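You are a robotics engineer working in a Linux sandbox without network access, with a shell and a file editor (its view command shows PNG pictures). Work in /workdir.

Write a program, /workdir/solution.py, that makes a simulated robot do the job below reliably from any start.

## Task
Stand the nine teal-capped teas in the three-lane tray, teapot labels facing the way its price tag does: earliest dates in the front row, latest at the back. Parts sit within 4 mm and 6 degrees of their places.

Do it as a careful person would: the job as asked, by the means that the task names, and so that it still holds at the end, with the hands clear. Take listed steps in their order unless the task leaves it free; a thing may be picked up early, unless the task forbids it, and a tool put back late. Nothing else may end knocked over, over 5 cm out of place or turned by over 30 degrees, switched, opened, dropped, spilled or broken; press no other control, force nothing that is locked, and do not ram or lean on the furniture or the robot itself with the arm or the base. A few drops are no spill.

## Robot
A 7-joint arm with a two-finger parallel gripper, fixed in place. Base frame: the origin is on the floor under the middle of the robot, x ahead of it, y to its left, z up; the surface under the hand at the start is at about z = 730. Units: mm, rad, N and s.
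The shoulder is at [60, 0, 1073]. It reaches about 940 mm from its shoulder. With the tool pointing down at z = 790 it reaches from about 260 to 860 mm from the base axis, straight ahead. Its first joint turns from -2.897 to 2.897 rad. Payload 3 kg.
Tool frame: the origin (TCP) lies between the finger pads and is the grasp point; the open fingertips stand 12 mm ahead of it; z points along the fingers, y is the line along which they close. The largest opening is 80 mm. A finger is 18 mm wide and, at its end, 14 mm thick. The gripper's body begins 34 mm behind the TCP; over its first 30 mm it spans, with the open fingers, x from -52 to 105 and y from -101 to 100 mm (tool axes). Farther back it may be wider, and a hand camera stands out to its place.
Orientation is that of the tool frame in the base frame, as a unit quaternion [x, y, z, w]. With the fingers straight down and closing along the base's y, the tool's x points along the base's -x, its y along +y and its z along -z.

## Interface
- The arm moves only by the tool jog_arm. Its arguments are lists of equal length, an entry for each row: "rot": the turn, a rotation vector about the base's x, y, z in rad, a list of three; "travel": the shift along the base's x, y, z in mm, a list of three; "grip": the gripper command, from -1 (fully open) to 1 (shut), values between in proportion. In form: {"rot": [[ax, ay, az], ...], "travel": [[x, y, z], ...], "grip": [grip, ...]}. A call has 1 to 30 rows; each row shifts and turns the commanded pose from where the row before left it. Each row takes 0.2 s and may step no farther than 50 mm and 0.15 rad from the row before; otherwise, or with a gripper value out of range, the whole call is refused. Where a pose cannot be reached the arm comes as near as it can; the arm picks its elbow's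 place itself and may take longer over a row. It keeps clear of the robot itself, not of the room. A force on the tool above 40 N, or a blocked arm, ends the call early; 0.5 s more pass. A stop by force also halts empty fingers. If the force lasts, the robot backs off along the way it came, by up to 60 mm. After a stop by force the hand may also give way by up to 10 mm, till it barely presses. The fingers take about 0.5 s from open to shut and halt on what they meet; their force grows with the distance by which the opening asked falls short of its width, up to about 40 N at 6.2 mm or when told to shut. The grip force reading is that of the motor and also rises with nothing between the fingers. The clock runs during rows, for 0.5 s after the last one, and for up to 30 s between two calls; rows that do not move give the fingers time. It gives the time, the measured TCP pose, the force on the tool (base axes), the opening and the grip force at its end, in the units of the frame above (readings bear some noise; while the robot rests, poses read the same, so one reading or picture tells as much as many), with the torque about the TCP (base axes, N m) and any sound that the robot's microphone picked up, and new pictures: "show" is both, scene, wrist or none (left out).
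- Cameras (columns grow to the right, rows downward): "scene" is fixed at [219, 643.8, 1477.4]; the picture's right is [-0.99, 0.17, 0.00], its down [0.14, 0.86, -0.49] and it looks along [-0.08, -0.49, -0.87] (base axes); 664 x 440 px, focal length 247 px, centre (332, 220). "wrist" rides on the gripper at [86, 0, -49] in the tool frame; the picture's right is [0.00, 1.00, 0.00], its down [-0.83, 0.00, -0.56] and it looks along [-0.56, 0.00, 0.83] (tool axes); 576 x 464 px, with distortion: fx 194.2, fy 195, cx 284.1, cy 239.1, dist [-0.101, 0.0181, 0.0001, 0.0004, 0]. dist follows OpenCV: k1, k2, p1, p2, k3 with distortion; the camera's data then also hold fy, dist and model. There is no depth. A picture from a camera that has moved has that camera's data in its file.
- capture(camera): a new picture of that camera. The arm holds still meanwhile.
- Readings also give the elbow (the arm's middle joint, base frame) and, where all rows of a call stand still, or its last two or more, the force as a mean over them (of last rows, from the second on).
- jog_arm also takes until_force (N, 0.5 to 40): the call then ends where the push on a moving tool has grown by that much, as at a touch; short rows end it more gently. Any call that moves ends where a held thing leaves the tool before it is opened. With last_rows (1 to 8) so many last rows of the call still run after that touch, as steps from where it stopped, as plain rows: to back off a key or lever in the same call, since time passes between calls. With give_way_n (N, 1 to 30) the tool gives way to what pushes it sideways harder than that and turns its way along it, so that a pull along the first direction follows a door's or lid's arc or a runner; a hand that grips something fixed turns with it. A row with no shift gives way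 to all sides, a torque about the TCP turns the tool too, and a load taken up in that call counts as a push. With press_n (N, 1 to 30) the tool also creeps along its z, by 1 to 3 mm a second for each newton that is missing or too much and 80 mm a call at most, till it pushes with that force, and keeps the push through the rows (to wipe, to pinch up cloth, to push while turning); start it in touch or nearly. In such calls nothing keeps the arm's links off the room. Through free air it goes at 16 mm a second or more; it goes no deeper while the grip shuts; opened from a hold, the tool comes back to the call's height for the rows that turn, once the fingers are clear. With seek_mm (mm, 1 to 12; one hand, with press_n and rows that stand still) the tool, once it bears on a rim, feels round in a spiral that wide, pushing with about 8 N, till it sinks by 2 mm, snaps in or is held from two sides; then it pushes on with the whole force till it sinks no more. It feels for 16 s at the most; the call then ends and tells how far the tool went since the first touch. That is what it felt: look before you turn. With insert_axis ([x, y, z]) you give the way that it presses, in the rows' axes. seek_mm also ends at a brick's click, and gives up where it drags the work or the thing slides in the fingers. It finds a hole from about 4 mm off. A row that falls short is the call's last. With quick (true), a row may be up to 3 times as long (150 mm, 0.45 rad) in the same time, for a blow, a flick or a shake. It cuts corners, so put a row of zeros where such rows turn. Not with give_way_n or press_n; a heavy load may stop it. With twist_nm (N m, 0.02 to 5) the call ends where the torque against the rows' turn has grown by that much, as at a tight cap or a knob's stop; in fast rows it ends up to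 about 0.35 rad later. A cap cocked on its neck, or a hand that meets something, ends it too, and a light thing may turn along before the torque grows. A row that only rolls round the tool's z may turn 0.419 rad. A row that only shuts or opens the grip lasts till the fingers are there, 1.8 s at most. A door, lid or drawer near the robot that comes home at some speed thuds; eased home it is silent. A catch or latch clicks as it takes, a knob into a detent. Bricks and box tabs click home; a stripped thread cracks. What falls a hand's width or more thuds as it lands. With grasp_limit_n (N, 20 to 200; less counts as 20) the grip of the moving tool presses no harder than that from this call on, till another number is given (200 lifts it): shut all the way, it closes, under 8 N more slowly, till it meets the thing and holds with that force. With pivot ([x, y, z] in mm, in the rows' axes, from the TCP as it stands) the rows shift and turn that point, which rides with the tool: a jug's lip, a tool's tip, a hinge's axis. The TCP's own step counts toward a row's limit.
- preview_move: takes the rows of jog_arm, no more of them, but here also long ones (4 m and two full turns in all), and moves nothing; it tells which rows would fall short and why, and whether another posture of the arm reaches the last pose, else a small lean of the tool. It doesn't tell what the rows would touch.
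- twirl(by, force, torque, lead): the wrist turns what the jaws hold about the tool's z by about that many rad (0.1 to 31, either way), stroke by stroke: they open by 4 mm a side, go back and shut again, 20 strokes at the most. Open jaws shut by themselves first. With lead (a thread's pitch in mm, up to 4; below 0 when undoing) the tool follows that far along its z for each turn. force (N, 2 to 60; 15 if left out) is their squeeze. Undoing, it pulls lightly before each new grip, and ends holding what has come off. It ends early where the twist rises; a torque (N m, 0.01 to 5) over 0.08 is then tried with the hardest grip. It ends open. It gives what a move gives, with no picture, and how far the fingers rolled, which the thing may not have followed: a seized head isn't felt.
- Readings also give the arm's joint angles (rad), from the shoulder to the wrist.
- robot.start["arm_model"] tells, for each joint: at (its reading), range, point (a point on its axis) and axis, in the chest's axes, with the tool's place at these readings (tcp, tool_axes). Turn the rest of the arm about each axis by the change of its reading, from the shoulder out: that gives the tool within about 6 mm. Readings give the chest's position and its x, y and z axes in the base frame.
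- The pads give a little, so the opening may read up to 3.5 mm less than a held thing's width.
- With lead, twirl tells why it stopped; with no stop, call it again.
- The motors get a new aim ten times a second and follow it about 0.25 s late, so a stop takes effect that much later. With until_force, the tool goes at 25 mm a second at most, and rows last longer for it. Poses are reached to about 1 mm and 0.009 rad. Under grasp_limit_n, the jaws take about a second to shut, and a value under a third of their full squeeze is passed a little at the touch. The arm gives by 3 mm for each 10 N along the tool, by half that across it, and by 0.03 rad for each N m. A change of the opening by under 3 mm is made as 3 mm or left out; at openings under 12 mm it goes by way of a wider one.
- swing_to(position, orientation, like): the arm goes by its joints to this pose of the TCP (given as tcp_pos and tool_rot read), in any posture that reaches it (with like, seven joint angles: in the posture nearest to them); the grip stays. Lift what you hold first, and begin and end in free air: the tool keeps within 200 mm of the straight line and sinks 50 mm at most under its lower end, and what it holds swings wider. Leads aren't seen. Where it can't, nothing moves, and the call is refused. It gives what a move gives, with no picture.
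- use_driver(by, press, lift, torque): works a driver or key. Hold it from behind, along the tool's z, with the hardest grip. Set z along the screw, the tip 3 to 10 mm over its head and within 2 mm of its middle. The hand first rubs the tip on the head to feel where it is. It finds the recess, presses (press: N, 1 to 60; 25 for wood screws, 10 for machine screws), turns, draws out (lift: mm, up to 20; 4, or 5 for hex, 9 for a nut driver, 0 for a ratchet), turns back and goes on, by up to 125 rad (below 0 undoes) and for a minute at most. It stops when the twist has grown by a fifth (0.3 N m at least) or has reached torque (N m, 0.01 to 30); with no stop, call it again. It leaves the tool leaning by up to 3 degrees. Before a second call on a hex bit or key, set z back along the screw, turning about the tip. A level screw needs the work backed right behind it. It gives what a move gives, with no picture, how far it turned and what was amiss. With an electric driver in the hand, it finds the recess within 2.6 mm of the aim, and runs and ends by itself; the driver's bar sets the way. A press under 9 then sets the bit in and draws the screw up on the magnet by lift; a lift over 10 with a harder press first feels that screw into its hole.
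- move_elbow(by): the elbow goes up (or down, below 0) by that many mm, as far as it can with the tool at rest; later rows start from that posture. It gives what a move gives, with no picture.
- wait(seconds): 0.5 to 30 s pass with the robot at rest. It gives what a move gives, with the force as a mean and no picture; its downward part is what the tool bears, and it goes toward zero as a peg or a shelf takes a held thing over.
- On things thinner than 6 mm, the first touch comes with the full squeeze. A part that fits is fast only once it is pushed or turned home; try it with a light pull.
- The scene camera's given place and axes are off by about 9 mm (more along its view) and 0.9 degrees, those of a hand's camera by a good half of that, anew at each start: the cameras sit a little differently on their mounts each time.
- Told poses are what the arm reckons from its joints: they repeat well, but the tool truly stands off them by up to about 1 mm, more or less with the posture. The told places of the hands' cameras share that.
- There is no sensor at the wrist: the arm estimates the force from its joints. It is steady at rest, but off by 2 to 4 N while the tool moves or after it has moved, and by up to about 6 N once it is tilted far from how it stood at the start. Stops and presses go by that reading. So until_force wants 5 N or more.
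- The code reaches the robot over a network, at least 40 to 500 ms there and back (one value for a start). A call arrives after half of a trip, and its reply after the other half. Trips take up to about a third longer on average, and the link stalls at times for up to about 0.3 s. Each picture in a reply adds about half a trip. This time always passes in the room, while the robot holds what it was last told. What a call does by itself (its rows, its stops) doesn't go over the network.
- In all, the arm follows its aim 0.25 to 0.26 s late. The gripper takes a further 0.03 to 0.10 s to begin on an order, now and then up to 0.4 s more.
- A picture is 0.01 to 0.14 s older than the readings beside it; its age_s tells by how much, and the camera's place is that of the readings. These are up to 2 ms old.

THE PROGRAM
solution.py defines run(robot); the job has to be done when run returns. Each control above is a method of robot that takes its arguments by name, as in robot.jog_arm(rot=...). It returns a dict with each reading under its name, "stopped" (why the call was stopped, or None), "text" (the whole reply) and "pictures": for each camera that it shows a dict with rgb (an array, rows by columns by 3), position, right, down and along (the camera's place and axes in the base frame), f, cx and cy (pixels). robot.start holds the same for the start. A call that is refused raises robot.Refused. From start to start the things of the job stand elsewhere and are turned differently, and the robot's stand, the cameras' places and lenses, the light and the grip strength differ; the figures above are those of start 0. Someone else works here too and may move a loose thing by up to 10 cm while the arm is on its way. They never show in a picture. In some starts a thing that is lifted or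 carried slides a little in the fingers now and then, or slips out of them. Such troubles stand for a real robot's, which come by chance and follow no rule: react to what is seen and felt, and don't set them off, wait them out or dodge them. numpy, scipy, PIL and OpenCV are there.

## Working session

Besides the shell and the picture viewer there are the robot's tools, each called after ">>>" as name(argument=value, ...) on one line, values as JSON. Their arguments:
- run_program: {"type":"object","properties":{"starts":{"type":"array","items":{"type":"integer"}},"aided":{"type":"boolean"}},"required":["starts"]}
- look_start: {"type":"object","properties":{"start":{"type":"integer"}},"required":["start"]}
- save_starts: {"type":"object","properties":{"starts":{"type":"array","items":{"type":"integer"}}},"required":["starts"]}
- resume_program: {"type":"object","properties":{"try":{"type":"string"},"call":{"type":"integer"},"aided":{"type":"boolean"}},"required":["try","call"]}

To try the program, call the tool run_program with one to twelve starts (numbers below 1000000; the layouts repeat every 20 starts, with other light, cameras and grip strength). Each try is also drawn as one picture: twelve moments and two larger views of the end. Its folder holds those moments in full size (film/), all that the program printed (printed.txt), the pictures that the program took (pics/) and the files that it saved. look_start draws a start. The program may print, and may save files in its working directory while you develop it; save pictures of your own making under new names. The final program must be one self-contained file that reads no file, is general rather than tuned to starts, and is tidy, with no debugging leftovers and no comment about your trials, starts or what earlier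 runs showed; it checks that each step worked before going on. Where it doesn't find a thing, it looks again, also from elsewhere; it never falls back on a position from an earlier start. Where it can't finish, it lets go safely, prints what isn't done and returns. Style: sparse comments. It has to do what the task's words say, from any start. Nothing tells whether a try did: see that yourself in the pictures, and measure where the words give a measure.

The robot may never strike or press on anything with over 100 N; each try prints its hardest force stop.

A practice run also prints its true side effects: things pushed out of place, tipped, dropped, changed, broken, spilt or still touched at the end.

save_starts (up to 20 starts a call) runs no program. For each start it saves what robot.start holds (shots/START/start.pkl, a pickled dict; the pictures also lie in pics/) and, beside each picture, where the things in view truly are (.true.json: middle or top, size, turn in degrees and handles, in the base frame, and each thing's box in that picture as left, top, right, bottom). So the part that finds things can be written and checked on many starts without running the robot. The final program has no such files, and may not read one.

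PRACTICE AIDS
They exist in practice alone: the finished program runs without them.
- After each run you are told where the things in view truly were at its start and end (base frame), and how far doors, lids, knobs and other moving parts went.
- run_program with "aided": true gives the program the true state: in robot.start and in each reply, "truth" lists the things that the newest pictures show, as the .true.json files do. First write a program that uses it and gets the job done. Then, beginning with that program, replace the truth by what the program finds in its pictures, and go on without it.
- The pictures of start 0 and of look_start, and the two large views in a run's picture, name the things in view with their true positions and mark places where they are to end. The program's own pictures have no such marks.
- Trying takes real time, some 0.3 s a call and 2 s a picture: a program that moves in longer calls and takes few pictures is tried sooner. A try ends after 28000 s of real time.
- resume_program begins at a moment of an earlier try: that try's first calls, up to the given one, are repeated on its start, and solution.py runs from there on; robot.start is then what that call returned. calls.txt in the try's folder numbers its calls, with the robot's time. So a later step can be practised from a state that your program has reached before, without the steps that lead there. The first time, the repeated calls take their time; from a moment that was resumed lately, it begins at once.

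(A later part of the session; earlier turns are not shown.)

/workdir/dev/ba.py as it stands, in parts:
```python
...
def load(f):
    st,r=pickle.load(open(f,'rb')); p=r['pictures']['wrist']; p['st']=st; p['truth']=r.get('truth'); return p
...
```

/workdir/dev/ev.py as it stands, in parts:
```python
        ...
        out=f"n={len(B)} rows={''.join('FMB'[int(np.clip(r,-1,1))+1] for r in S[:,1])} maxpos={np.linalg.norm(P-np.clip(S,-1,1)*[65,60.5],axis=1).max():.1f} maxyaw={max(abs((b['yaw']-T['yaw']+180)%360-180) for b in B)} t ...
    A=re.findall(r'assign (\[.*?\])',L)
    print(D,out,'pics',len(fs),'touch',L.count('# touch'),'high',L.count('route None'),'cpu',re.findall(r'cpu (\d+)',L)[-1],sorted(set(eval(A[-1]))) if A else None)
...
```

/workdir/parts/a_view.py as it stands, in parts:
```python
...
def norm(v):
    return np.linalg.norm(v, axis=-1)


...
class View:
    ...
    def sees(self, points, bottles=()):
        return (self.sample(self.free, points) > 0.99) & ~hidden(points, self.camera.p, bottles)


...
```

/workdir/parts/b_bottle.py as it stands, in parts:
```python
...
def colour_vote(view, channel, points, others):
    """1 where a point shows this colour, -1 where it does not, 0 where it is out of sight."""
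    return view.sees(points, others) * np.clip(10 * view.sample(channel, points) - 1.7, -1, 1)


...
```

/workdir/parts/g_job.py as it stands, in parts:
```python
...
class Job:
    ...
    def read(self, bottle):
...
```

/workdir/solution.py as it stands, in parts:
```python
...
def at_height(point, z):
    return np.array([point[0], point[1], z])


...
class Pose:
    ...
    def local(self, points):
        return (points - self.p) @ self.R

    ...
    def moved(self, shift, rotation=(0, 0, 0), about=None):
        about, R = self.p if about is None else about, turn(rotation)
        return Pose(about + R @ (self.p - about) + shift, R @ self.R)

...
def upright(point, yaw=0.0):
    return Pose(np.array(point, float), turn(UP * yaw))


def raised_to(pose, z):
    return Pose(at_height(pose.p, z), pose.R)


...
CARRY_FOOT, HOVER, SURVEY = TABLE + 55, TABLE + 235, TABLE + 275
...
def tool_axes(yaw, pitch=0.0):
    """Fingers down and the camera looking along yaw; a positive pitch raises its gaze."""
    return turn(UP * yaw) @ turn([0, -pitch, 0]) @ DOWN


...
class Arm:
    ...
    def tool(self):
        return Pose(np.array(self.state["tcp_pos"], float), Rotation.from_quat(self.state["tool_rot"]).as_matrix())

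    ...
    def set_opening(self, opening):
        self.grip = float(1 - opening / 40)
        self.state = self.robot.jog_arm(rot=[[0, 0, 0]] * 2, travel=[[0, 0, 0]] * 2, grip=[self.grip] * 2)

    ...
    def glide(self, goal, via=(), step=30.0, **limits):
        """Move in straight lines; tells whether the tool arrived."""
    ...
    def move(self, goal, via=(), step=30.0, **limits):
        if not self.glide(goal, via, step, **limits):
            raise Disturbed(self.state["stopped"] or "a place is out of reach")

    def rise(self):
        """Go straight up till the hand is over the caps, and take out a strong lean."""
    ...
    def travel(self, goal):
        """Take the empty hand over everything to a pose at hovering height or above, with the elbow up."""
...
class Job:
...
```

```bash
cd /workdir && python - <<'E'
p='parts/b_bottle.py';s=open(p).read()
s=s.replace('''    """1 where a point shows this colour, -1 where it does not, 0 where it is out of sight."""
    return view.sees(points, others) *''','''    """1 where a point shows this colour, -1 where it does not, 0 where another bottle is on its line of sight."""
    return view.sees(points + 3 * (points - view.camera.p), others) *''')
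open(p,'w').write(s)
E
python dev/t10.py -v | cut -c1-170 > dev/o.txt; grep -v '#' dev/o.txt;  grep -B5 None dev/o.txt
```

```text
runs/009_start22 12 8 [0, 0, 0] (array([-1. , -0. ,  0.1]), array([ 0.56, -0.81, -0.17])) 3.0
runs/009_start22 12 8 [100, -100, 0] (array([-1.3, -0.2, -0.1]), array([ 0.57, -0.81, -0.16])) 3.0
runs/009_start22 12 8 [-100, 100, 0] (array([-0.7, -0.1,  0. ]), array([ 0.56, -0.81, -0.17])) 3.2
runs/009_start22 12 8 [0, 0, 0] (array([-1.2, -0.2, -0.1]), array([ 0.93, -0.29, -0.22])) 1.8
runs/009_start22 12 8 [100, -100, 0] (array([-1.1, -0.2, -0.4]), array([ 0.93, -0.29, -0.21])) 2.3
runs/009_start22 12 8 [-100, 100, 0] None 0.6
runs/009_start25 12 8 [0, 0, 0] (array([0.6, 1. , 0.3]), array([ 0.57, -0.76, -0.32])) 2.5
runs/009_start25 12 8 [100, -100, 0] (array([0.5, 0.8, 0.3]), array([ 0.57, -0.76, -0.32])) 2.5
runs/009_start25 12 8 [-100, 100, 0] (array([0.7, 1.2, 0.4]), array([ 0.57, -0.76, -0.32])) 2.8
runs/009_start25 12 8 [0, 0, 0] (array([0.2, 0.4, 0.1]), array([ 0.99,  0.16, -0.01])) 3.1
runs/009_start25 12 8 [100, -100, 0] (array([ 0.3,  0.5, -0.3]), array([ 0.99,  0.16, -0.01])) 2.1
runs/009_start25 12 8 [-100, 100, 0] (array([0.3, 0.4, 0. ]), array([ 0.99,  0.16, -0.01])) 2.4
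runs/009_start25 21 8 [0, 0, 0] (array([ 0.3,  0.5, -0.3]), array([ 0.99,  0.15, -0.01])) 2.3
runs/009_start25 21 8 [100, -100, 0] (array([ 0.2,  0.6, -0.5]), array([ 0.99,  0.15, -0.01])) 2.4
runs/009_start25 21 8 [-100, 100, 0] (array([ 0.5,  0.3, -0.4]), array([ 0.99,  0.16, -0.01])) 2.6
runs/009_start28 12 8 [0, 0, 0] (array([ 0.1, -0.7, -0.2]), array([-0.94,  0.35, -0.02])) 3.5
runs/009_start28 12 8 [100, -100, 0] (array([ 0.5, -0.6,  0.2]), array([-0.94,  0.35, -0.02])) 3.5
runs/009_start28 12 8 [-100, 100, 0] (array([ 0.1, -0.4, -0.1]), array([-0.94,  0.35, -0.01])) 3.1
runs/008_start2 9 8 [0, 0, 0] (array([ 0.2,  1.2, -0.4]), array([ 0.13, -0.99, -0.01])) 2.7
runs/008_start2 9 8 [100, -100, 0] (array([-0.1,  1. , -0.3]), array([ 0.14, -0.99, -0.  ])) 2.7
runs/008_start2 9 8 [-100, 100, 0] (array([ 0.2,  1.2, -0.4]), array([ 0.13, -0.99, -0.01])) 2.7
runs/009_start22 12 8 [0, 0, 0] (array([-1.2, -0.2, -0.1]), array([ 0.93, -0.29, -0.22])) 1.8
   # fallen (array([490.9, 133.8, 789.6]), array([ 0.93, -0.29, -0.21])) 0.8257686676427526 18.114717 3
   # fallen (array([490.9, 133.8, 789.5]), array([ 0.93, -0.29, -0.21])) 0.8257686676427526 14.975314 3
   # fallen (array([507.2, 178.3, 816.4]), array([ 0.12, -0.95, -0.28])) 0.12023460410557185 -16.830095 3
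runs/009_start22 12 8 [100, -100, 0] (array([-1.1, -0.2, -0.4]), array([ 0.93, -0.29, -0.21])) 2.3
runs/009_start22 12 8 [-100, 100, 0] None 0.6
```

```bash
cd /workdir && cat > dev/t11.py <<'E'
import glob,pickle,numpy as np,sys
for D in sorted(glob.glob(sys.argv[1])):
    old={}
    fs=sorted(glob.glob(D+'/*.pkl'))
    for f in fs[:14]:
        try: r=pickle.load(open(f,'rb'))[1]
        except Exception as e: continue
        for t in r.get('truth',[]):
            if 'centre' not in t: continue
            o=old.setdefault(t['name'],[])
            if not any(np.linalg.norm(np.array(t['centre'])-x)<4 for x in o): o.append(np.array(t['centre']))
    print(D,{k:len(v) for k,v in old.items()})
r=pickle.load(open(fs[5],'rb'))[1]
for t in r['truth']:
    if 'tray' in t['name'] or 'case' in t['name']: print(t)
E
python dev/t11.py 'runs/00[5-9]*'
```

```text
runs/005_start10 {'teal-capped tea bottle': 9, 'teal bottle cap': 9, 'three-lane tray': 1, 'front stop': 2, 'shallow tea case': 2, 'green lane tag': 1, 'red lane tag': 1, 'yellow lane tag': 1}
runs/005_start12 {'teal-capped tea bottle': 9, 'teal bottle cap': 9, 'three-lane tray': 1, 'shallow tea case': 2, 'green lane tag': 1, 'red lane tag': 1, 'front stop': 2, 'yellow lane tag': 1}
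runs/005_start18 {'teal-capped tea bottle': 9, 'teal bottle cap': 9, 'three-lane tray': 1, 'shallow tea case': 2, 'green lane tag': 1, 'red lane tag': 1, 'front stop': 2, 'yellow lane tag': 1}
runs/005_start9 {'teal-capped tea bottle': 9, 'teal bottle cap': 9, 'shallow tea case': 2, 'three-lane tray': 1, 'green lane tag': 1, 'red lane tag': 1, 'front stop': 3, 'yellow lane tag': 1}
runs/006_start12 {}
runs/007_start9 {'teal-capped tea bottle': 9, 'teal bottle cap': 9, 'shallow tea case': 2, 'three-lane tray': 1, 'front stop': 3, 'green lane tag': 1, 'red lane tag': 1}
runs/008_start0 {'teal-capped tea bottle': 9, 'teal bottle cap': 9, 'three-lane tray': 1, 'shallow tea case': 2, 'front stop': 2, 'green lane tag': 1}
runs/008_start1 {'teal-capped tea bottle': 9, 'teal bottle cap': 9, 'shallow tea case': 2, 'front stop': 2, 'green lane tag': 1, 'three-lane tray': 1}
runs/008_start12 {'teal-capped tea bottle': 9, 'teal bottle cap': 9, 'shallow tea case': 2, 'front stop': 2, 'green lane tag': 1, 'three-lane tray': 1, 'red lane tag': 1}
runs/008_start13 {'teal-capped tea bottle': 9, 'teal bottle cap': 9, 'three-lane tray': 1, 'front stop': 2, 'shallow tea case': 2, 'green lane tag': 1}
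runs/008_start2 {'teal-capped tea bottle': 9, 'teal bottle cap': 9, 'shallow tea case': 2, 'three-lane tray': 1, 'front stop': 2, 'green lane tag': 1, 'red lane tag': 1}
runs/008_start3 {'teal-capped tea bottle': 9, 'teal bottle cap': 9, 'shallow tea case': 2, 'three-lane tray': 1, 'front stop': 3, 'green lane tag': 1}
runs/008_start4 {'teal-capped tea bottle': 9, 'teal bottle cap': 9, 'three-lane tray': 1, 'shallow tea case': 2, 'front stop': 2, 'green lane tag': 1, 'red lane tag': 1}
runs/008_start7 {'teal-capped tea bottle': 9, 'teal bottle cap': 9, 'shallow tea case': 2, 'three-lane tray': 1, 'front stop': 2, 'green lane tag': 1}
runs/009_start22 {'teal-capped tea bottle': 10, 'teal bottle cap': 10, 'three-lane tray': 1, 'shallow tea case': 2, 'front stop': 2, 'green lane tag': 1, 'red lane tag': 1}
runs/009_start25 {'teal-capped tea bottle': 10, 'teal bottle cap': 10, 'shallow tea case': 2, 'red lane tag': 1, 'front stop': 2, 'green lane tag': 1, 'three-lane tray': 1}
runs/009_start28 {'teal-capped tea bottle': 10, 'teal bottle cap': 10, 'three-lane tray': 1, 'shallow tea case': 2, 'front stop': 2, 'green lane tag': 1, 'red lane tag': 1}
{'name': 'shallow tea case', 'centre': [298.0, 497.0, 743.0], 'size': [270.0, 180.0, 26.0], 'yaw': -40.0, 'tilt': 0, 'foot_top_z': [730.0, 756.0]}
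```

```bash
cd /workdir && sed -e "s/^    A=re.findall/        if '-v' in sys.argv: print(np.round(P-np.clip(S,-1,1)*[65,60.5],1).T.tolist(), T['centre'], re.findall(r'> <(\\\\[.*?\\\\] \\\\S+)>',L)[:1], c.round(1))\n    A=re.findall/" dev/ev.py > dev/ev2.py && mv dev/ev2.py dev/ev.py && python dev/ev.py 'runs/00[78]*' -v | cut -c1-330
```

```text
[[-0.1, 0.7, 1.4, -0.8, 0.0, 0.7, -0.7, 0.1, 0.1], [-2.1, 0.8, -1.0, -0.3, -0.7, -0.6, -1.4, 0.1, -1.0]] [435.0, 265.0, 753.0] ['[437.6 267.6 739.3] -44.91'] [437.7 267.7]
runs/007_start9 n=9 rows=BFMMBFBFM maxpos=2.1 maxyaw=1.0 tilt=0 pics 104 touch 14 high 0 cpu 33 ['12 MAR 27', '16 MAY 27', '20 AUG 27']
    after pic ['48'] 152 swing_to REFUSED it found no way there; nothing moved
[[0.7, 0.7, 0.0, -0.8, 0.7, -0.0, 0.8, 0.8, 0.8], [0.0, 0.8, 0.4, -0.3, 0.0, 0.1, 0.0, -0.6, -0.3]] [505.0, 406.0, 753.0] ['[507.8 408.9 738.8] -44.98'] [507.7 408.7]
runs/008_start0 n=9 rows=BFMMBFBFM maxpos=1.1 maxyaw=1.0 tilt=0 pics 104 touch 14 high 0 cpu 38 ['12 MAR 27', '16 MAY 27', '20 AUG 27']
    after pic ['66'] TROUBLE stopped in row 6: the held thing left the tool; the commanded pose is now the measured one
[[1.4, -1.5, -0.0, -0.8, 0.0, -0.7, 0.1, 0.8, 0.1], [-0.7, -2.7, -1.0, -3.1, -2.1, -0.6, -0.7, 0.8, -1.0]] [399.0, 371.0, 753.0] ['[401.  372.9 738.6] -44.99'] [401.7 373.7]
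runs/008_start1 n=9 rows=BFMMBFBFM maxpos=3.2 maxyaw=1.0 tilt=0 pics 92 touch 14 high 0 cpu 37 ['12 MAR 27', '16 MAY 27', '20 AUG 27']
    after pic ['38'] 122 swing_to REFUSED it found no way there; nothing moved
[[-0.8, -0.8, -0.0, -0.1, -0.0, -0.0, 0.1, 0.8, 0.1], [-1.4, -0.6, -1.0, 0.4, -2.1, 0.1, -2.1, -0.6, -1.0]] [541.0, 371.0, 753.0] ['[543.4 372.1 738.4] -45.10'] [543.7 373.7]
runs/008_start12 n=9 rows=BFMMBFBFM maxpos=2.1 maxyaw=1.0 tilt=0 pics 96 touch 14 high 0 cpu 36 ['12 MAR 27', '16 MAY 27', '20 AUG 27']
[[-0.8, -0.1, -0.7, -0.1, -0.7, -0.0, 0.1, 2.9, 0.1], [-1.4, -1.3, -0.3, 0.4, 0.0, 0.1, 0.8, 0.1, 0.4]] [328.0, 300.0, 753.0] ['[330.6 301.9 738.7] -45.04'] [330.7 302.7]
runs/008_start13 n=9 rows=BFMMBFBFM maxpos=2.9 maxyaw=1.0 tilt=0 pics 90 touch 14 high 0 cpu 36 ['12 MAR 27', '16 MAY 27', '20 AUG 27']
[[-106.8, -207.2, -0.0, 0.7, -0.7, -0.0, 287.1, 267.3, 167.6], [26.9, 25.2, -1.0, -1.7, -1.4, 0.1, 20.6, -10.9, -24.3]] [435.0, 265.0, 753.0] ['[437.5 268.2 738.6] -44.98'] [437.7 267.7]
runs/008_start2 n=9 rows=BMMMBFBMM maxpos=287.9 maxyaw=178.0 tilt=90 pics 181 touch 7 high 0 cpu 79 ['12 MAR 27', '16 MAY 27', '20 AUG 27']
    after pic ['65'] TROUBLE stopped in row 13: the held thing left the tool; the commanded pose is now the measured one
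    after pic ['75'] TROUBLE 8 teas were found instead of 9
    after pic ['85'] TROUBLE 8 teas were found instead of 9
    after pic ['95'] TROUBLE 8 teas were found instead of 9
    after pic ['105'] TROUBLE 8 teas were found instead of 9
    after pic ['115'] TROUBLE 8 teas were found instead of 9
    after pic ['125'] TROUBLE 8 teas were found instead of 9
    after pic ['135'] TROUBLE 8 teas were found instead of 9
    after pic ['145'] TROUBLE 8 teas were found instead of 9
    after pic ['155'] TROUBLE 8 teas were found instead of 9
    after pic ['165'] TROUBLE 8 teas were found instead of 9
    after pic ['175'] TROUBLE 8 teas were found instead of 9
    after pic ['185'] TROUBLE 8 teas were found instead of 9
    after pic ['195'] TROUBLE 8 teas were found instead of 9
[[1.4, 0.7, -0.0, -0.1, 0.0, -0.0, -0.7, 0.1, -1.4], [-0.7, -0.6, -1.0, -1.0, -0.7, -1.3, -1.4, 0.1, 0.4]] [470.0, 442.0, 753.0] ['[472.6 444.1 738.4] -45.02'] [472.7 444.7]
runs/008_start3 n=9 rows=BFMMBFBFM maxpos=1.5 maxyaw=1.0 tilt=0 pics 99 touch 17 high 0 cpu 41 ['12 MAR 27', '16 MAY 27', '20 AUG 27']
[[-0.1, -0.8, -0.7, -1.5, 0.0, 0.7, 0.8, 0.1, -0.7], [-0.7, -0.6, -0.3, -1.0, 0.8, -0.6, 0.0, -1.3, -0.3]] [364.0, 406.0, 753.0] ['[367.2 409.1 738.6] -45.04'] [366.7 408.7]
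runs/008_start4 n=9 rows=BFMMBFBFM maxpos=1.8 maxyaw=1.0 tilt=0 pics 105 touch 21 high 0 cpu 39 ['12 MAR 27', '16 MAY 27', '20 AUG 27']
    after pic ['48'] TROUBLE a tea would not go into its place
[[-0.8, -0.8, 2.1, -0.1, 0.7, 0.7, 1.5, 0.8, 0.1], [-1.4, -0.6, -0.3, -1.0, 0.0, -0.6, -0.7, 0.8, -1.0]] [470.0, 442.0, 753.0] ['[472.3 444.3 738.7] -45.03'] [472.7 444.7]
runs/008_start7 n=9 rows=BFMMBFBFM maxpos=2.1 maxyaw=1.0 tilt=0 pics 92 touch 14 high 0 cpu 36 ['12 MAR 27', '16 MAY 27', '20 AUG 27']
```

>>> look_start(start=1)

```text
clock: 0.0
tcp_pos: [471.3, 34.3, 1067.5]
tool_rot: [0.0, 1.0, 0.0, -0.001]
contact_force: [0.0, 0.0, 0.0]
ft_torque: [0.0, 0.0, 0.0]
opening: 79.9
grasp_force: 0.0
joint angles: [0.07, -0.405, 0.014, 2.501, 0.005, 1.045, 0.08]
elbow: [12.0, -2.1, 1395.9]
chest position: [0.1, -0.0, 1072.9]
chest axes: [[1.0, 0.0, 0.0], [0.0, 1.0, 0.0], [0.0, 0.0, 1.0]]
pictures: runs/010_start1/pics/000_scene.png, runs/010_start1/pics/000_wrist.png
```

```bash
cd /workdir && grep -A4 "# touch" runs/008_start1/log.txt | grep "touch" ; grep -B3 -A8 "# touch" runs/008_start1/log.txt | grep "touch\|confirm\|in_hand" | tail -27 | cut -c1-200; tail -22 runs/008_start1/log.txt | cut -c1-150;  grep -B3 -A8 "# touch" runs/008_start13/log.txt | grep "touch\|confirm\|in_hand" | tail -27 | cut -c1-200; tail -12 runs/008_start13/log.txt | cut -c1-150
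```

```text
  # touch [0.5 0.8 0.1] [ 0.2  0.2 -0.9]
  # touch [ 0.4 -0.3 -0.2] [-0.1 -0.1  0.1]
  # touch [ 0.2 -0.1  0.6] [-0.1  0.  -0.9]
  # touch [-0.1  0.3  0.9] [-0.   0.4  0.3]
  # touch [0.3 0.3 1.3] [-0.1 -0.2 -1.2]
  # touch [2.8 0.8 0.6] [ 0.1 -1.  -0.8]
  # touch [-0.8 -0.1  0.7] [-0.2  0.   0.2]
  # touch [ 0.8 -0.1  0.5] [-0.1 -0.4 -0.5]
  # touch [2.9 1.2 0.6] [ 0.4 -1.  -0.2]
  # touch [-1.  -0.3  0.8] [-0.3  0.4 -0.4]
  # touch [-0.4  0.5  0.9] [ 0.   0.3 -0.3]
  # touch [-0.1  0.5  0.2] [0.3 0.4 0.6]
  # touch [-1.8  0.2  0.4] [ 0.1  0.5 -0.9]
  # touch [0.8 1.1 0.6] [ 0.3 -0.1 -0.5]
  # in_hand <[358.1 330.3 812.9] yaw -46.2 tilt 0.2 ERR [-0.9 -0.7  0.9] -0.2 t0> 0.82 [ 1.3 -0.  -0.4] [0.1 0.1 0.8]
  # touch [0.3 0.3 1.3] [-0.1 -0.2 -1.2]
  # confirm <[358.  330.6 812.1] yaw -46.0 tilt 0.0 ERR [ 0.  -0.4  0.1] 0.0 t0> 0.84 [-0.3  0.4 -0.8] 0.20
  # in_hand <[356.4 419.4 812.1] yaw -45.7 tilt 1.0 ERR [0.4 0.4 0.1] 0.3 t0> 0.98 [-0.3 -0.1  0.1] [0.4 0.6 0.5]
  # touch [2.8 0.8 0.6] [ 0.1 -1.  -0.8]
  # in_hand <[354.  418.8 812.3] yaw -44.8 tilt 0.2 ERR [ 0.  -0.2 -0.7] -0.8 t1> 1.00 [-0.3  0.1  0.1] [0.1 0.1 0.1]
  # touch [-0.8 -0.1  0.7] [-0.2  0.   0.2]
  # confirm <[352.9 418.1 812.3] yaw -43.9 tilt 0.0 ERR [-0.1  0.1  0.3] 0.1 t0> 0.90 [-1.1 -0.5  0.1] 0.90
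  # in_hand <[397.9 461.5 812. ] yaw -45.4 tilt 0.4 ERR [-0.1  0.5  0. ] 0.6 t0> 0.94 [-0.4  0.2  0.5] [-0.1 -0.   0.1]
  # touch [ 0.8 -0.1  0.5] [-0.1 -0.4 -0.5]
  # confirm <[398.4 460.9 811.7] yaw -45.6 tilt 0.0 ERR [-0.6 -0.1 -0.3] 0.4 t0> 0.95 [ 0.  -0.4 -0.3] -0.20
  # in_hand <[313.6 376.6 812.2] yaw -45.2 tilt 1.1 ERR [ 0.6 -0.4  0.2] -0.2 t0> 0.89 [ 0.3  0.2 -0.1] [0.1 0.8 0.2]
  # touch [2.9 1.2 0.6] [ 0.4 -1.  -0.2]
  # in_hand <[311.6 376.  812.3] yaw -45.4 tilt 0.5 ERR [ 0.6 -0.  -0.7] -0.4 t1> 0.87 [ 0.2  0.3 -0.2] [-0.4 -0.2  0. ]
  # touch [-1.  -0.3  0.8] [-0.3  0.4 -0.4]
  # confirm <[310.3 375.5 812.1] yaw -45.2 tilt 0.0 ERR [ 0.3 -0.5  0.1] -0.2 t0> 0.90 [-0.8 -0.1 -0.2] 0.10
  # in_hand <[446.7 327.2 812.4] yaw -45.3 tilt 0.3 ERR [-0.3  0.2  0.4] -0.3 t0> 0.81 [ 1.1  0.2 -0. ] [0.1 0.3 0.4]
  # touch [-0.4  0.5  0.9] [ 0.   0.3 -0.3]
  # confirm <[447.1 326.9 811.5] yaw -45.4 tilt 0.0 ERR [ 0.1 -0.1 -0.5] -0.4 t0> 0.82 [ 0.7 -0.4 -1. ] -0.10
  # in_hand <[489.8 369.6 811.7] yaw -44.4 tilt 0.5 ERR [-0.2  0.6 -0.3] 0.6 t0> 0.82 [-0.4  0.   0.6] [-0.3 -0.3 -0.6]
  # touch [-0.1  0.5  0.2] [0.3 0.4 0.6]
  # confirm <[489.8 369.6 812. ] yaw -44.7 tilt 0.0 ERR [-0.2 -0.4 -0. ] 0.3 t0> 0.86 [ 0.5 -0.4  0.2] -0.40
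  # in_hand <[402.8 284.1 811.9] yaw -45.9 tilt 0.5 ERR [-1.2  0.1 -0.1] 0.1 t0> 0.99 [-1.3  0.   0.7] [ 0.2 -0.2  1. ]
  # touch [-1.8  0.2  0.4] [ 0.1  0.5 -0.9]
  # in_hand <[404.7 284.7 812.1] yaw -45.5 tilt 0.3 ERR [-0.3 -0.3  0.1] 0.5 t0> 1.00 [-1.2  0.1  0.4] [-0.1 -0.1  0.3]
  # touch [0.8 1.1 0.6] [ 0.3 -0.1 -0.5]
  # confirm <[405.7 284.9 812.3] yaw -45.3 tilt 0.0 ERR [-0.3 -0.1  0.3] 0.7 t0> 0.89 [ 0.9 -0.2  0.1] 0.20
307 swing_to 533.5 [400.7, 372.7, 1004.7] [ 0.65 -0.02  0.15  2.26  0.1   0.96  0.89] [0.8, -1.4, 0.0] 79.9 
308 jog_arm 534.8 [400.6, 372.7, 1004.6] [ 0.65 -0.02  0.15  2.26  0.1   0.96  0.89] [0.9, -1.6, 0.2] 79.9 
  # glide [ 400.6  372.8 1005. ] [-0.  -0.1 -0.4] [ 0.003 -0.002 -0.   ]
309 PIC 91 wrist [] cpu 37
310 swing_to 538.5 [401.2, 372.8, 1005.1] [ 0.67 -0.02  0.18  2.26 -0.11  0.95 -1.04] [-2.3, 0.9, -0.3] 79.9 
311 jog_arm 539.7 [401.2, 372.8, 1005.1] [ 0.67 -0.02  0.18  2.26 -0.11  0.95 -1.03] [-2.5, 0.9, -0.3] 79.9 
  # glide [ 400.6  372.8 1005. ] [0.6 0.  0.1] [-0.002  0.     0.   ]
312 PIC 92 wrist [] cpu 37
313 swing_to 543.7 [400.9, 372.8, 1005.4] [ 0.92 -0.09 -0.09  2.38  0.    0.75 -3.22] [-2.1, -0.5, 0.9] 79.9 
314 jog_arm 545.0 [400.9, 372.7, 1005.5] [ 0.92 -0.09 -0.09  2.38  0.    0.75 -3.22] [-1.8, -0.6, 0.9] 79.9 
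  # glide [ 400.6  372.8 1005. ] [ 0.3 -0.1  0.5] [-0.001  0.002 -0.002]
315 PIC 93 wrist [] cpu 37
  # found <[405.4 285.2 812.6] yaw -46.2 tilt 0.0 ERR [-0.6  0.2  0.6] -0.2 t0>
      <[446.8 327.1 812.5] yaw -45.5 tilt 0.0 ERR [-0.2  0.1  0.5] -0.5 t0>
      <[358.2 330.6 812.6] yaw -49.2 tilt 0.0 ERR [ 0.2 -0.4  0.6] -3.2 t0>
      <[489.6 369.2 812.2] yaw -44.3 tilt 0.0 ERR [-0.4 -0.8  0.2] 0.7 t0>
      <[400.5 372.6 812.4] yaw -44.8 tilt 0.0 ERR [-0.5 -0.4  0.4] 0.2 t0>
      <[310.6 375.4 813. ] yaw -44.8 tilt 0.0 ERR [ 0.6 -0.6  1. ] 0.2 t0>
      <[442.9 414.9 812.4] yaw -44.9 tilt 0.0 ERR [-0.1 -0.1  0.4] 0.1 t0>
      <[352.9 418.  812.7] yaw -43.8 tilt 0.0 ERR [-0.1 -0.   0.7] 0.2 t0>
      <[398.3 460.5 812.4] yaw -45.1 tilt 0.0 ERR [-0.7 -0.5  0.4] 0.9 t0> <[401.  372.9 738.6] -44.99>
  # assign ['16 MAY 27', '20 AUG 27', '12 MAR 27', '16 MAY 27', '20 AUG 27', '12 MAR 27', '16 MAY 27', '20 AUG 27', '12 MAR 27'] [4 6 2 7 8 5 1 3 0]
  # touch [0.1 0.6 0.3] [0.1 0.1 0.6]
  # confirm <[372.5 345.3 811.7] yaw -43.5 tilt 0.0 ERR [-0.5 -0.7 -0.3] 0.5 t0> 0.91 [-0.8  0.3 -0.3] 0.90
  # in_hand <[287.  259.3 812. ] yaw -45.0 tilt 0.5 ERR [-1.  -0.7  0. ] 0.0 t0> 0.96 [-0.7  0.2  0.2] [-0.1 -0.1  0.3]
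  # touch [-1.3  0.2  0.3] [-0.   0.4  0.1]
  # confirm <[287.5 259.3 812. ] yaw -44.7 tilt 0.0 ERR [-0.5 -0.7  0. ] 0.3 t0> 0.88 [1. 0. 0.] 0.30
  # in_hand <[284.8 348.3 811.9] yaw -45.0 tilt 0.1 ERR [-0.2 -0.7 -0.1] -0.0 t0> 0.84 [-0.4 -0.1  0.4] [-0.   0.1  0.1]
  # touch [0.3 0.7 0.2] [0.1 0.  0. ]
  # confirm <[284.6 348.4 811.7] yaw -44.9 tilt 0.0 ERR [-0.4 -0.6 -0.3] 0.1 t0> 0.97 [-0.2 -0.  -0.1] 0.10
  # in_hand <[326.4 390.5 812.4] yaw -45.3 tilt 0.3 ERR [ 0.4 -0.5  0.4] -0.3 t0> 0.81 [ 0.5  0.2 -1.1] [0.1 0.  0.5]
  # touch [-1.1 -0.2  0.7] [-0.2  0.2 -0.3]
  # confirm <[325.8 390.1 812. ] yaw -45.2 tilt 0.0 ERR [-0.2 -0.9 -0. ] -0.2 t0> 0.96 [-0.3 -0.1 -0.4] 0.10
  # in_hand <[242.6 305.8 812. ] yaw -45.5 tilt 0.5 ERR [ 0.6 -0.2 -0. ] 0.5 t0> 0.93 [ 0.3 -0.1  0.2] [0.  0.6 0.4]
  # touch [1.6 0.7 0.3] [-0.  -0.5 -0.5]
  # in_hand <[240.7 304.7 811.9] yaw -45.3 tilt 0.5 ERR [-0.3 -0.3 -0.1] -0.3 t0> 0.93 [0.  0.1 0.5] [ 0.1 -0.5  0.3]
  # touch [-1.7 -0.5  0.2] [-0.1  0.5 -0.3]
  # confirm <[240.6 304.6 811.5] yaw -44.6 tilt 0.0 ERR [-0.4 -0.4 -0.5] 0.4 t0> 0.89 [ 0.5 -0.  -0.3] 0.70
  # in_hand <[376.5 256.1 812.4] yaw -45.8 tilt 0.2 ERR [-0.5 -0.9  0.4] -0.8 t0> 0.84 [ 0.2 -0.1 -0.6] [0.2 0.1 0.5]
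  # touch [0.1 0.1 0.7] [-0.2  0.  -0.8]
  # confirm <[376.7 256.1 811.7] yaw -45.6 tilt 0.0 ERR [-0.3 -0.9 -0.3] -0.6 t0> 0.78 [ 0.2  0.2 -0.7] 0.20
  # in_hand <[419.1 299.2 811.3] yaw -44.5 tilt 0.2 ERR [-0.9  0.2 -0.7] 0.5 t0> 0.89 [-1.6  0.1  0.8] [-0.2  0.3 -0.7]
  # touch [-0.3  0.8 -0.4] [-0.   0.2  0.6]
  # confirm <[419.1 299.1 811.9] yaw -45.1 tilt 0.0 ERR [-0.9 -0.9 -0.1] -0.1 t0> 0.92 [ 0.3 -0.1  0.6] -0.60
  # in_hand <[332.8 213.7 812. ] yaw -45.3 tilt 0.4 ERR [-1.2 -0.3  0. ] -0.3 t0> 0.97 [-0.  -0.  -0.3] [ 0.1 -0.1  0.4]
  # touch [-1.   1.1  0.3] [ 0.3  0.2 -0.2]
  # in_hand <[334.4 212.2 812.1] yaw -45.2 tilt 0.3 ERR [-0.6 -0.8  0.1] -0.2 t0> 0.97 [-0.1  0.1 -0.4] [-0.   0.1 -0.1]
  # touch [ 1.  -1.2  0.4] [-0.2 -0.1 -0.2]
  # confirm <[335.7 212.2 812.2] yaw -45.1 tilt 0.0 ERR [-0.3  0.2  0.2] -0.1 t0> 0.88 [1.1 0.3 0.1] 0.10
  # glide [ 330.3  301.9 1005. ] [0.1 0.4 0.3] [ 0.002 -0.004 -0.003]
308 PIC 91 wrist [] cpu 36
  # found <[335.3 212.  812.7] yaw -46.1 tilt 0.0 ERR [-0.7  0.   0.7] -1.1 t0>
      <[376.4 256.1 812.6] yaw -45.7 tilt 0.0 ERR [-0.6 -0.9  0.6] -0.7 t0>
      <[287.5 259.3 812.6] yaw -47.1 tilt 0.0 ERR [-0.5 -0.7  0.6] -2.1 t0>
      <[419.1 298.8 812.1] yaw -45.1 tilt 0.0 ERR [-0.9 -1.2  0.1] -0.1 t0>
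      <[329.7 302.2 812.2] yaw -43.2 tilt 0.0 ERR [-0.3 -0.8  0.2] 1.8 t0>
      <[240.9 304.6 812.7] yaw -45.4 tilt 0.0 ERR [-0.1 -0.4  0.7] -0.4 t0>
      <[372.4 344.8 812.4] yaw -43.7 tilt 0.0 ERR [-0.6 -1.2  0.4] 0.3 t0>
      <[284.6 348.2 812.3] yaw -43.4 tilt 0.0 ERR [-0.4 -0.8  0.3] 1.6 t0>
      <[325.8 390.  812.2] yaw -45.1 tilt 0.0 ERR [-0.2 -1.   0.2] -0.1 t0> <[330.6 301.9 738.7] -45.04>
  # assign ['16 MAY 27', '20 AUG 27', '12 MAR 27', '16 MAY 27', '20 AUG 27', '12 MAR 27', '16 MAY 27', '20 AUG 27', '12 MAR 27'] [4 6 2 7 8 5 1 3 0]
```

```bash
cd /workdir && ls runs/010_start1/pics; python -c "
import cv2,numpy as np
a=cv2.imread('runs/010_start1/pics/000_scene.png');b=cv2.imread('runs/010_start1/pics/000_wrist.png')
cv2.imwrite('dev/m.png',np.hstack([cv2.resize(a,(1328,880)),cv2.resize(b,(1092,880))]))"; cat shots/1/pics/*scene*.true.json | head -c 1500
```

```text
000_scene.json
000_scene.png
000_wrist.json
000_wrist.png
{"time_s": 0.0, "things": [{"name": "teal-capped tea bottle", "centre": [150.0, 639.0, 807.0], "size": [58.0, 56.0, 146.0], "yaw": 155.0, "tilt": 0, "foot_top_z": [734.0, 880.0], "box": [349, 371, 380, 405]}, {"name": "teal-capped tea bottle", "centre": [214.0, 574.0, 807.0], "size": [58.0, 56.0, 146.0], "yaw": 30.0, "tilt": 0, "foot_top_z": [734.0, 880.0], "box": [333, 328, 359, 360]}, {"name": "teal-capped tea bottle", "centre": [278.0, 510.0, 807.0], "size": [58.0, 56.0, 146.0], "yaw": 115.0, "tilt": 0, "foot_top_z": [734.0, 880.0], "box": [316, 292, 341, 324]}, {"name": "teal-capped tea bottle", "centre": [119.0, 545.0, 807.0], "size": [58.0, 56.0, 146.0], "yaw": -165.0, "tilt": 0, "foot_top_z": [734.0, 880.0], "box": [373, 330, 405, 362]}, {"name": "teal-capped tea bottle", "centre": [183.0, 480.0, 807.0], "size": [58.0, 56.0, 146.0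], "yaw": 140.0, "tilt": 0, "foot_top_z": [734.0, 880.0], "box": [356, 293, 384, 326]}, {"name": "teal-capped tea bottle", "centre": [577.0, 268.0, 807.0], "size": [58.0, 56.0, 146.0], "yaw": 173.0, "tilt": 0, "foot_top_z": [734.0, 880.0], "box": [253, 184, 279, 218]}, {"name": "teal-capped tea bottle", "centre": [709.0, 171.0, 807.0], "size": [58.0, 56.0, 146.0], "yaw": -12.0, "tilt": 0, "foot_top_z": [734.0, 880.0], "box": [232, 152, 258, 185]}, {"name": "teal-capped tea bottle", "centre": [631.0, 119.0, 807.0], "size": [58.0, 56.0, 146.0], "yaw": 133.0, "tilt": 0, "foot_top_z": [734.0, 880.0], "box": [261, 147, 280, 180]}, {"name": "teal-ca
```

View /workdir/dev/m.png

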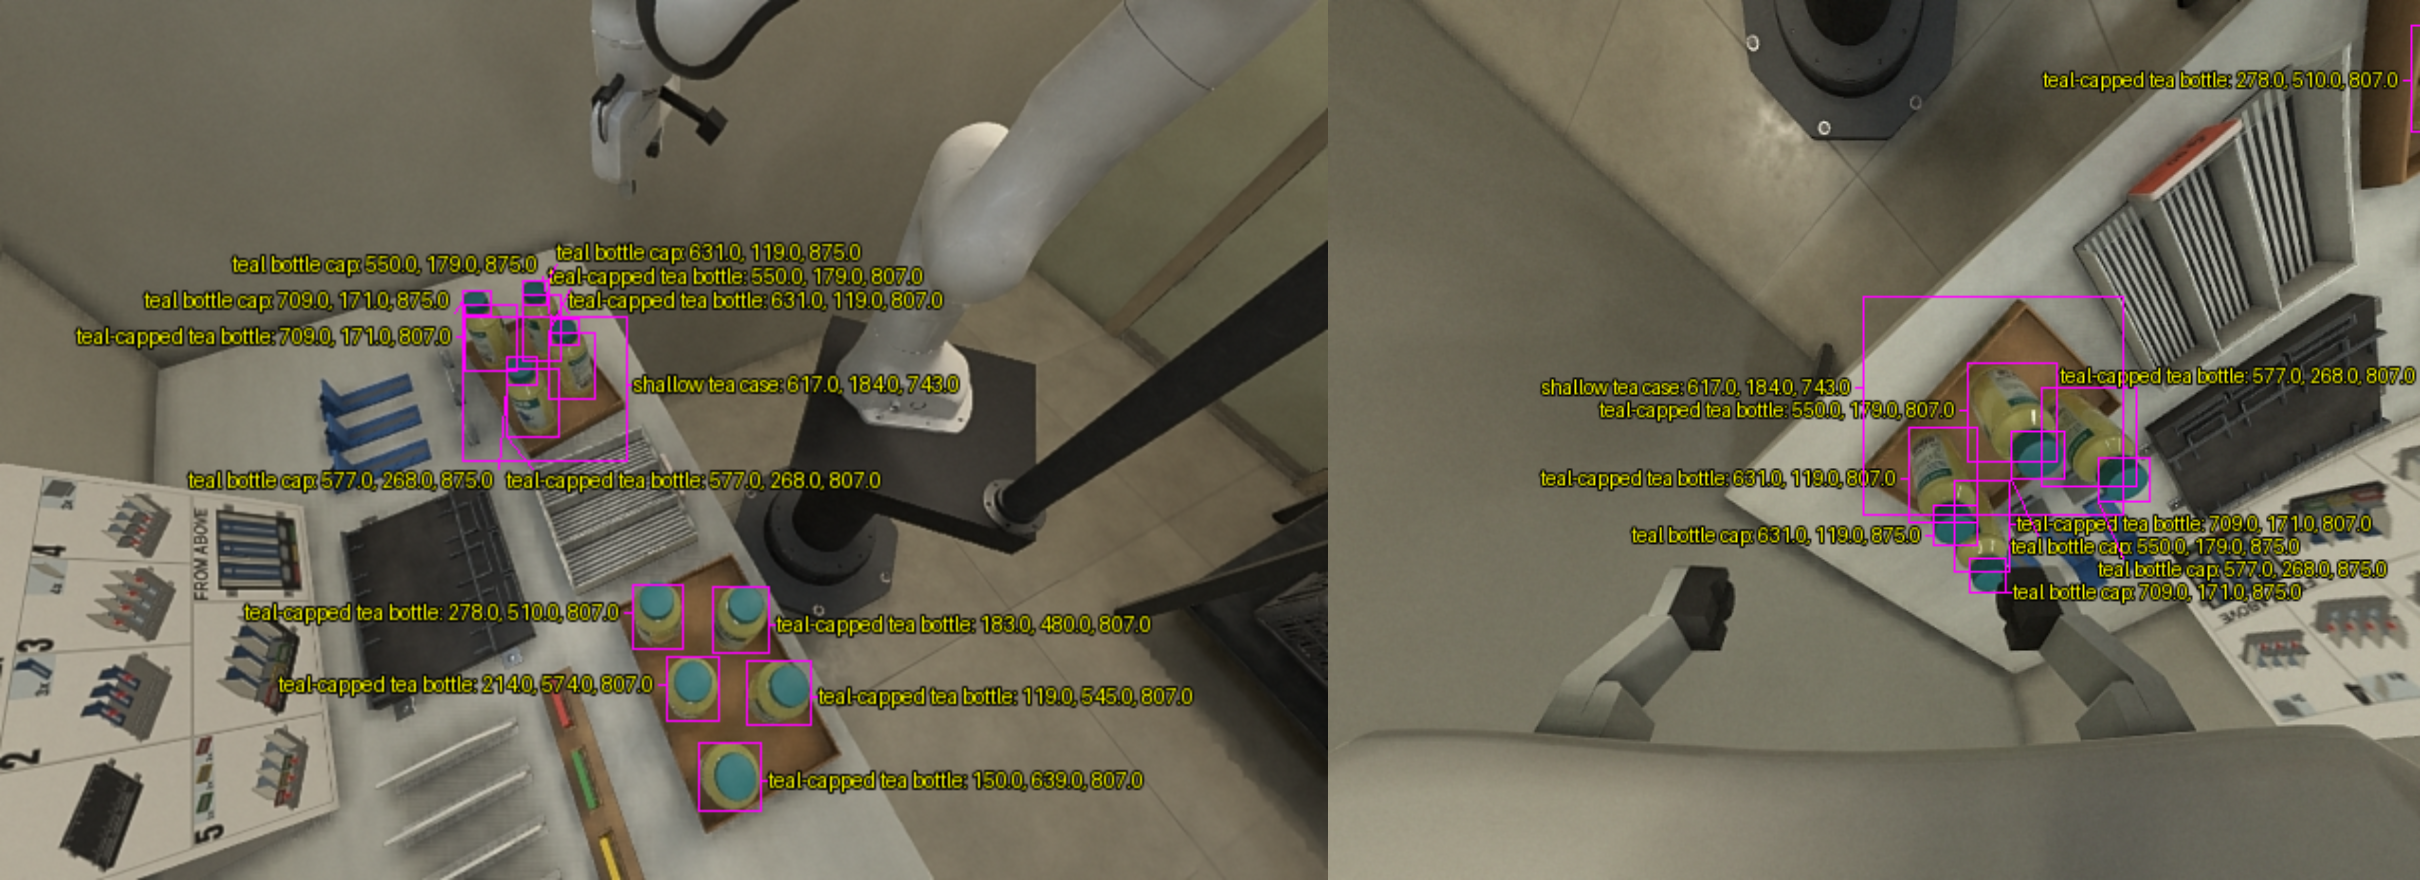

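```bash
cd /workdir && cat > dev/push.py <<'E'

def run(robot):
    job=Job(robot);arm=job.arm
    tray=upright((401.7,373.7,738.8),-np.pi/4)
    def T():
        r=robot.capture(camera='scene');r2=robot.capture(camera='wrist')
        print([(t['centre'],t['yaw']) for t in r['truth']+r2['truth'] if 'tray' in t['name']])
    top=Pose(at_height(tray.p,HOVER),tool_axes(-np.pi/4))
    arm.travel(top);T();arm.set_opening(10)
    arm.move(raised_to(top,768),step=15.)
    arm.glide(arm.aim.moved(tray.R[:,0]*40),step=2.,until_force=15)
    print(arm.state['stopped'],tray.local(arm.tool.p),arm.state['contact_force'])
    arm.glide(raised_to(top,768),step=5.);arm.rise();T()
E
cat parts/*.py dev/push.py | grep -v '^ *DEBUG(' > solution.py
```

```text
(no output)
```

>>> run_program(starts=[1], aided=true)

```text
start 1: the program ran to its end; ended at 22 s after 11 calls; force stops 0; side effects: none; picture: runs/011_start1/film.png
truly, at the start (base frame, mm): teal-capped tea bottle middle [150.0, 639.0, 807.0], turned 155.0 degrees; teal-capped tea bottle middle [214.0, 574.0, 807.0], turned 30.0 degrees; teal-capped tea bottle middle [278.0, 510.0, 807.0], turned 115.0 degrees; teal-capped tea bottle middle [119.0, 545.0, 807.0], turned -165.0 degrees; teal-capped tea bottle middle [183.0, 480.0, 807.0], turned 140.0 degrees; teal-capped tea bottle middle [577.0, 268.0, 807.0], turned 173.0 degrees; teal-capped tea bottle middle [709.0, 171.0, 807.0], turned -12.0 degrees; teal-capped tea bottle middle [631.0, 119.0, 807.0], turned 133.0 degrees; teal-capped tea bottle middle [550.0, 179.0, 807.0], turned 73.0 degrees; teal bottle cap middle [550.0, 179.0, 875.0], turned 73.0 degrees; teal bottle cap middle [631.0, 119.0, 875.0], turned 133.0 degrees;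 teal bottle cap middle [577.0, 268.0, 875.0], turned 173.0 degrees; teal bottle cap middle [709.0, 171.0, 875.0], turned -12.0 degrees; shallow tea case middle [617.0, 184.0, 743.0], turned -37.0 degrees
truly, at the end (base frame, mm): teal-capped tea bottle middle [150.0, 639.0, 807.0], turned 155.0 degrees; teal-capped tea bottle middle [214.0, 574.0, 807.0], turned 30.0 degrees; teal-capped tea bottle middle [278.0, 510.0, 807.0], turned 115.0 degrees; teal-capped tea bottle middle [119.0, 545.0, 807.0], turned -165.0 degrees; teal-capped tea bottle middle [183.0, 480.0, 807.0], turned 140.0 degrees; teal-capped tea bottle middle [577.0, 268.0, 807.0], turned 173.0 degrees; teal-capped tea bottle middle [709.0, 171.0, 807.0], turned -12.0 degrees; teal-capped tea bottle middle [631.0, 119.0, 807.0], turned 133.0 degrees; teal-capped tea bottle middle [550.0, 179.0, 807.0], turned 73.0 degrees; teal bottle cap middle [278.0, 510.0, 875.0], turned 115.0 degrees; teal bottle cap middle [577.0, 268.0, 875.0], turned 173.0 degrees; three-lane tray middle [409.0, 361.0, 753.0], turned -45.0 degrees; teal bottle cap middle [183.0, 480.0, 875.0], turned 140.0 degrees; teal bottle cap middle [550.0, 179.0, 875.0], turned 73.0 degrees; teal bottle cap middle [214.0, 574.0, 875.0], turned 30.0 degrees; red lane tag middle [359.0, 638.0, 757.0], turned -45.0 degrees
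[([399.0, 371.0, 753.0], -45.0), ([399.0, 371.0, 753.0], -45.0)]
None [36.41599923  0.21213203 29.3       ] [-4.7, 5.0, 1.6]
[([409.0, 361.0, 753.0], -45.0), ([409.0, 361.0, 753.0], -45.0)]
```

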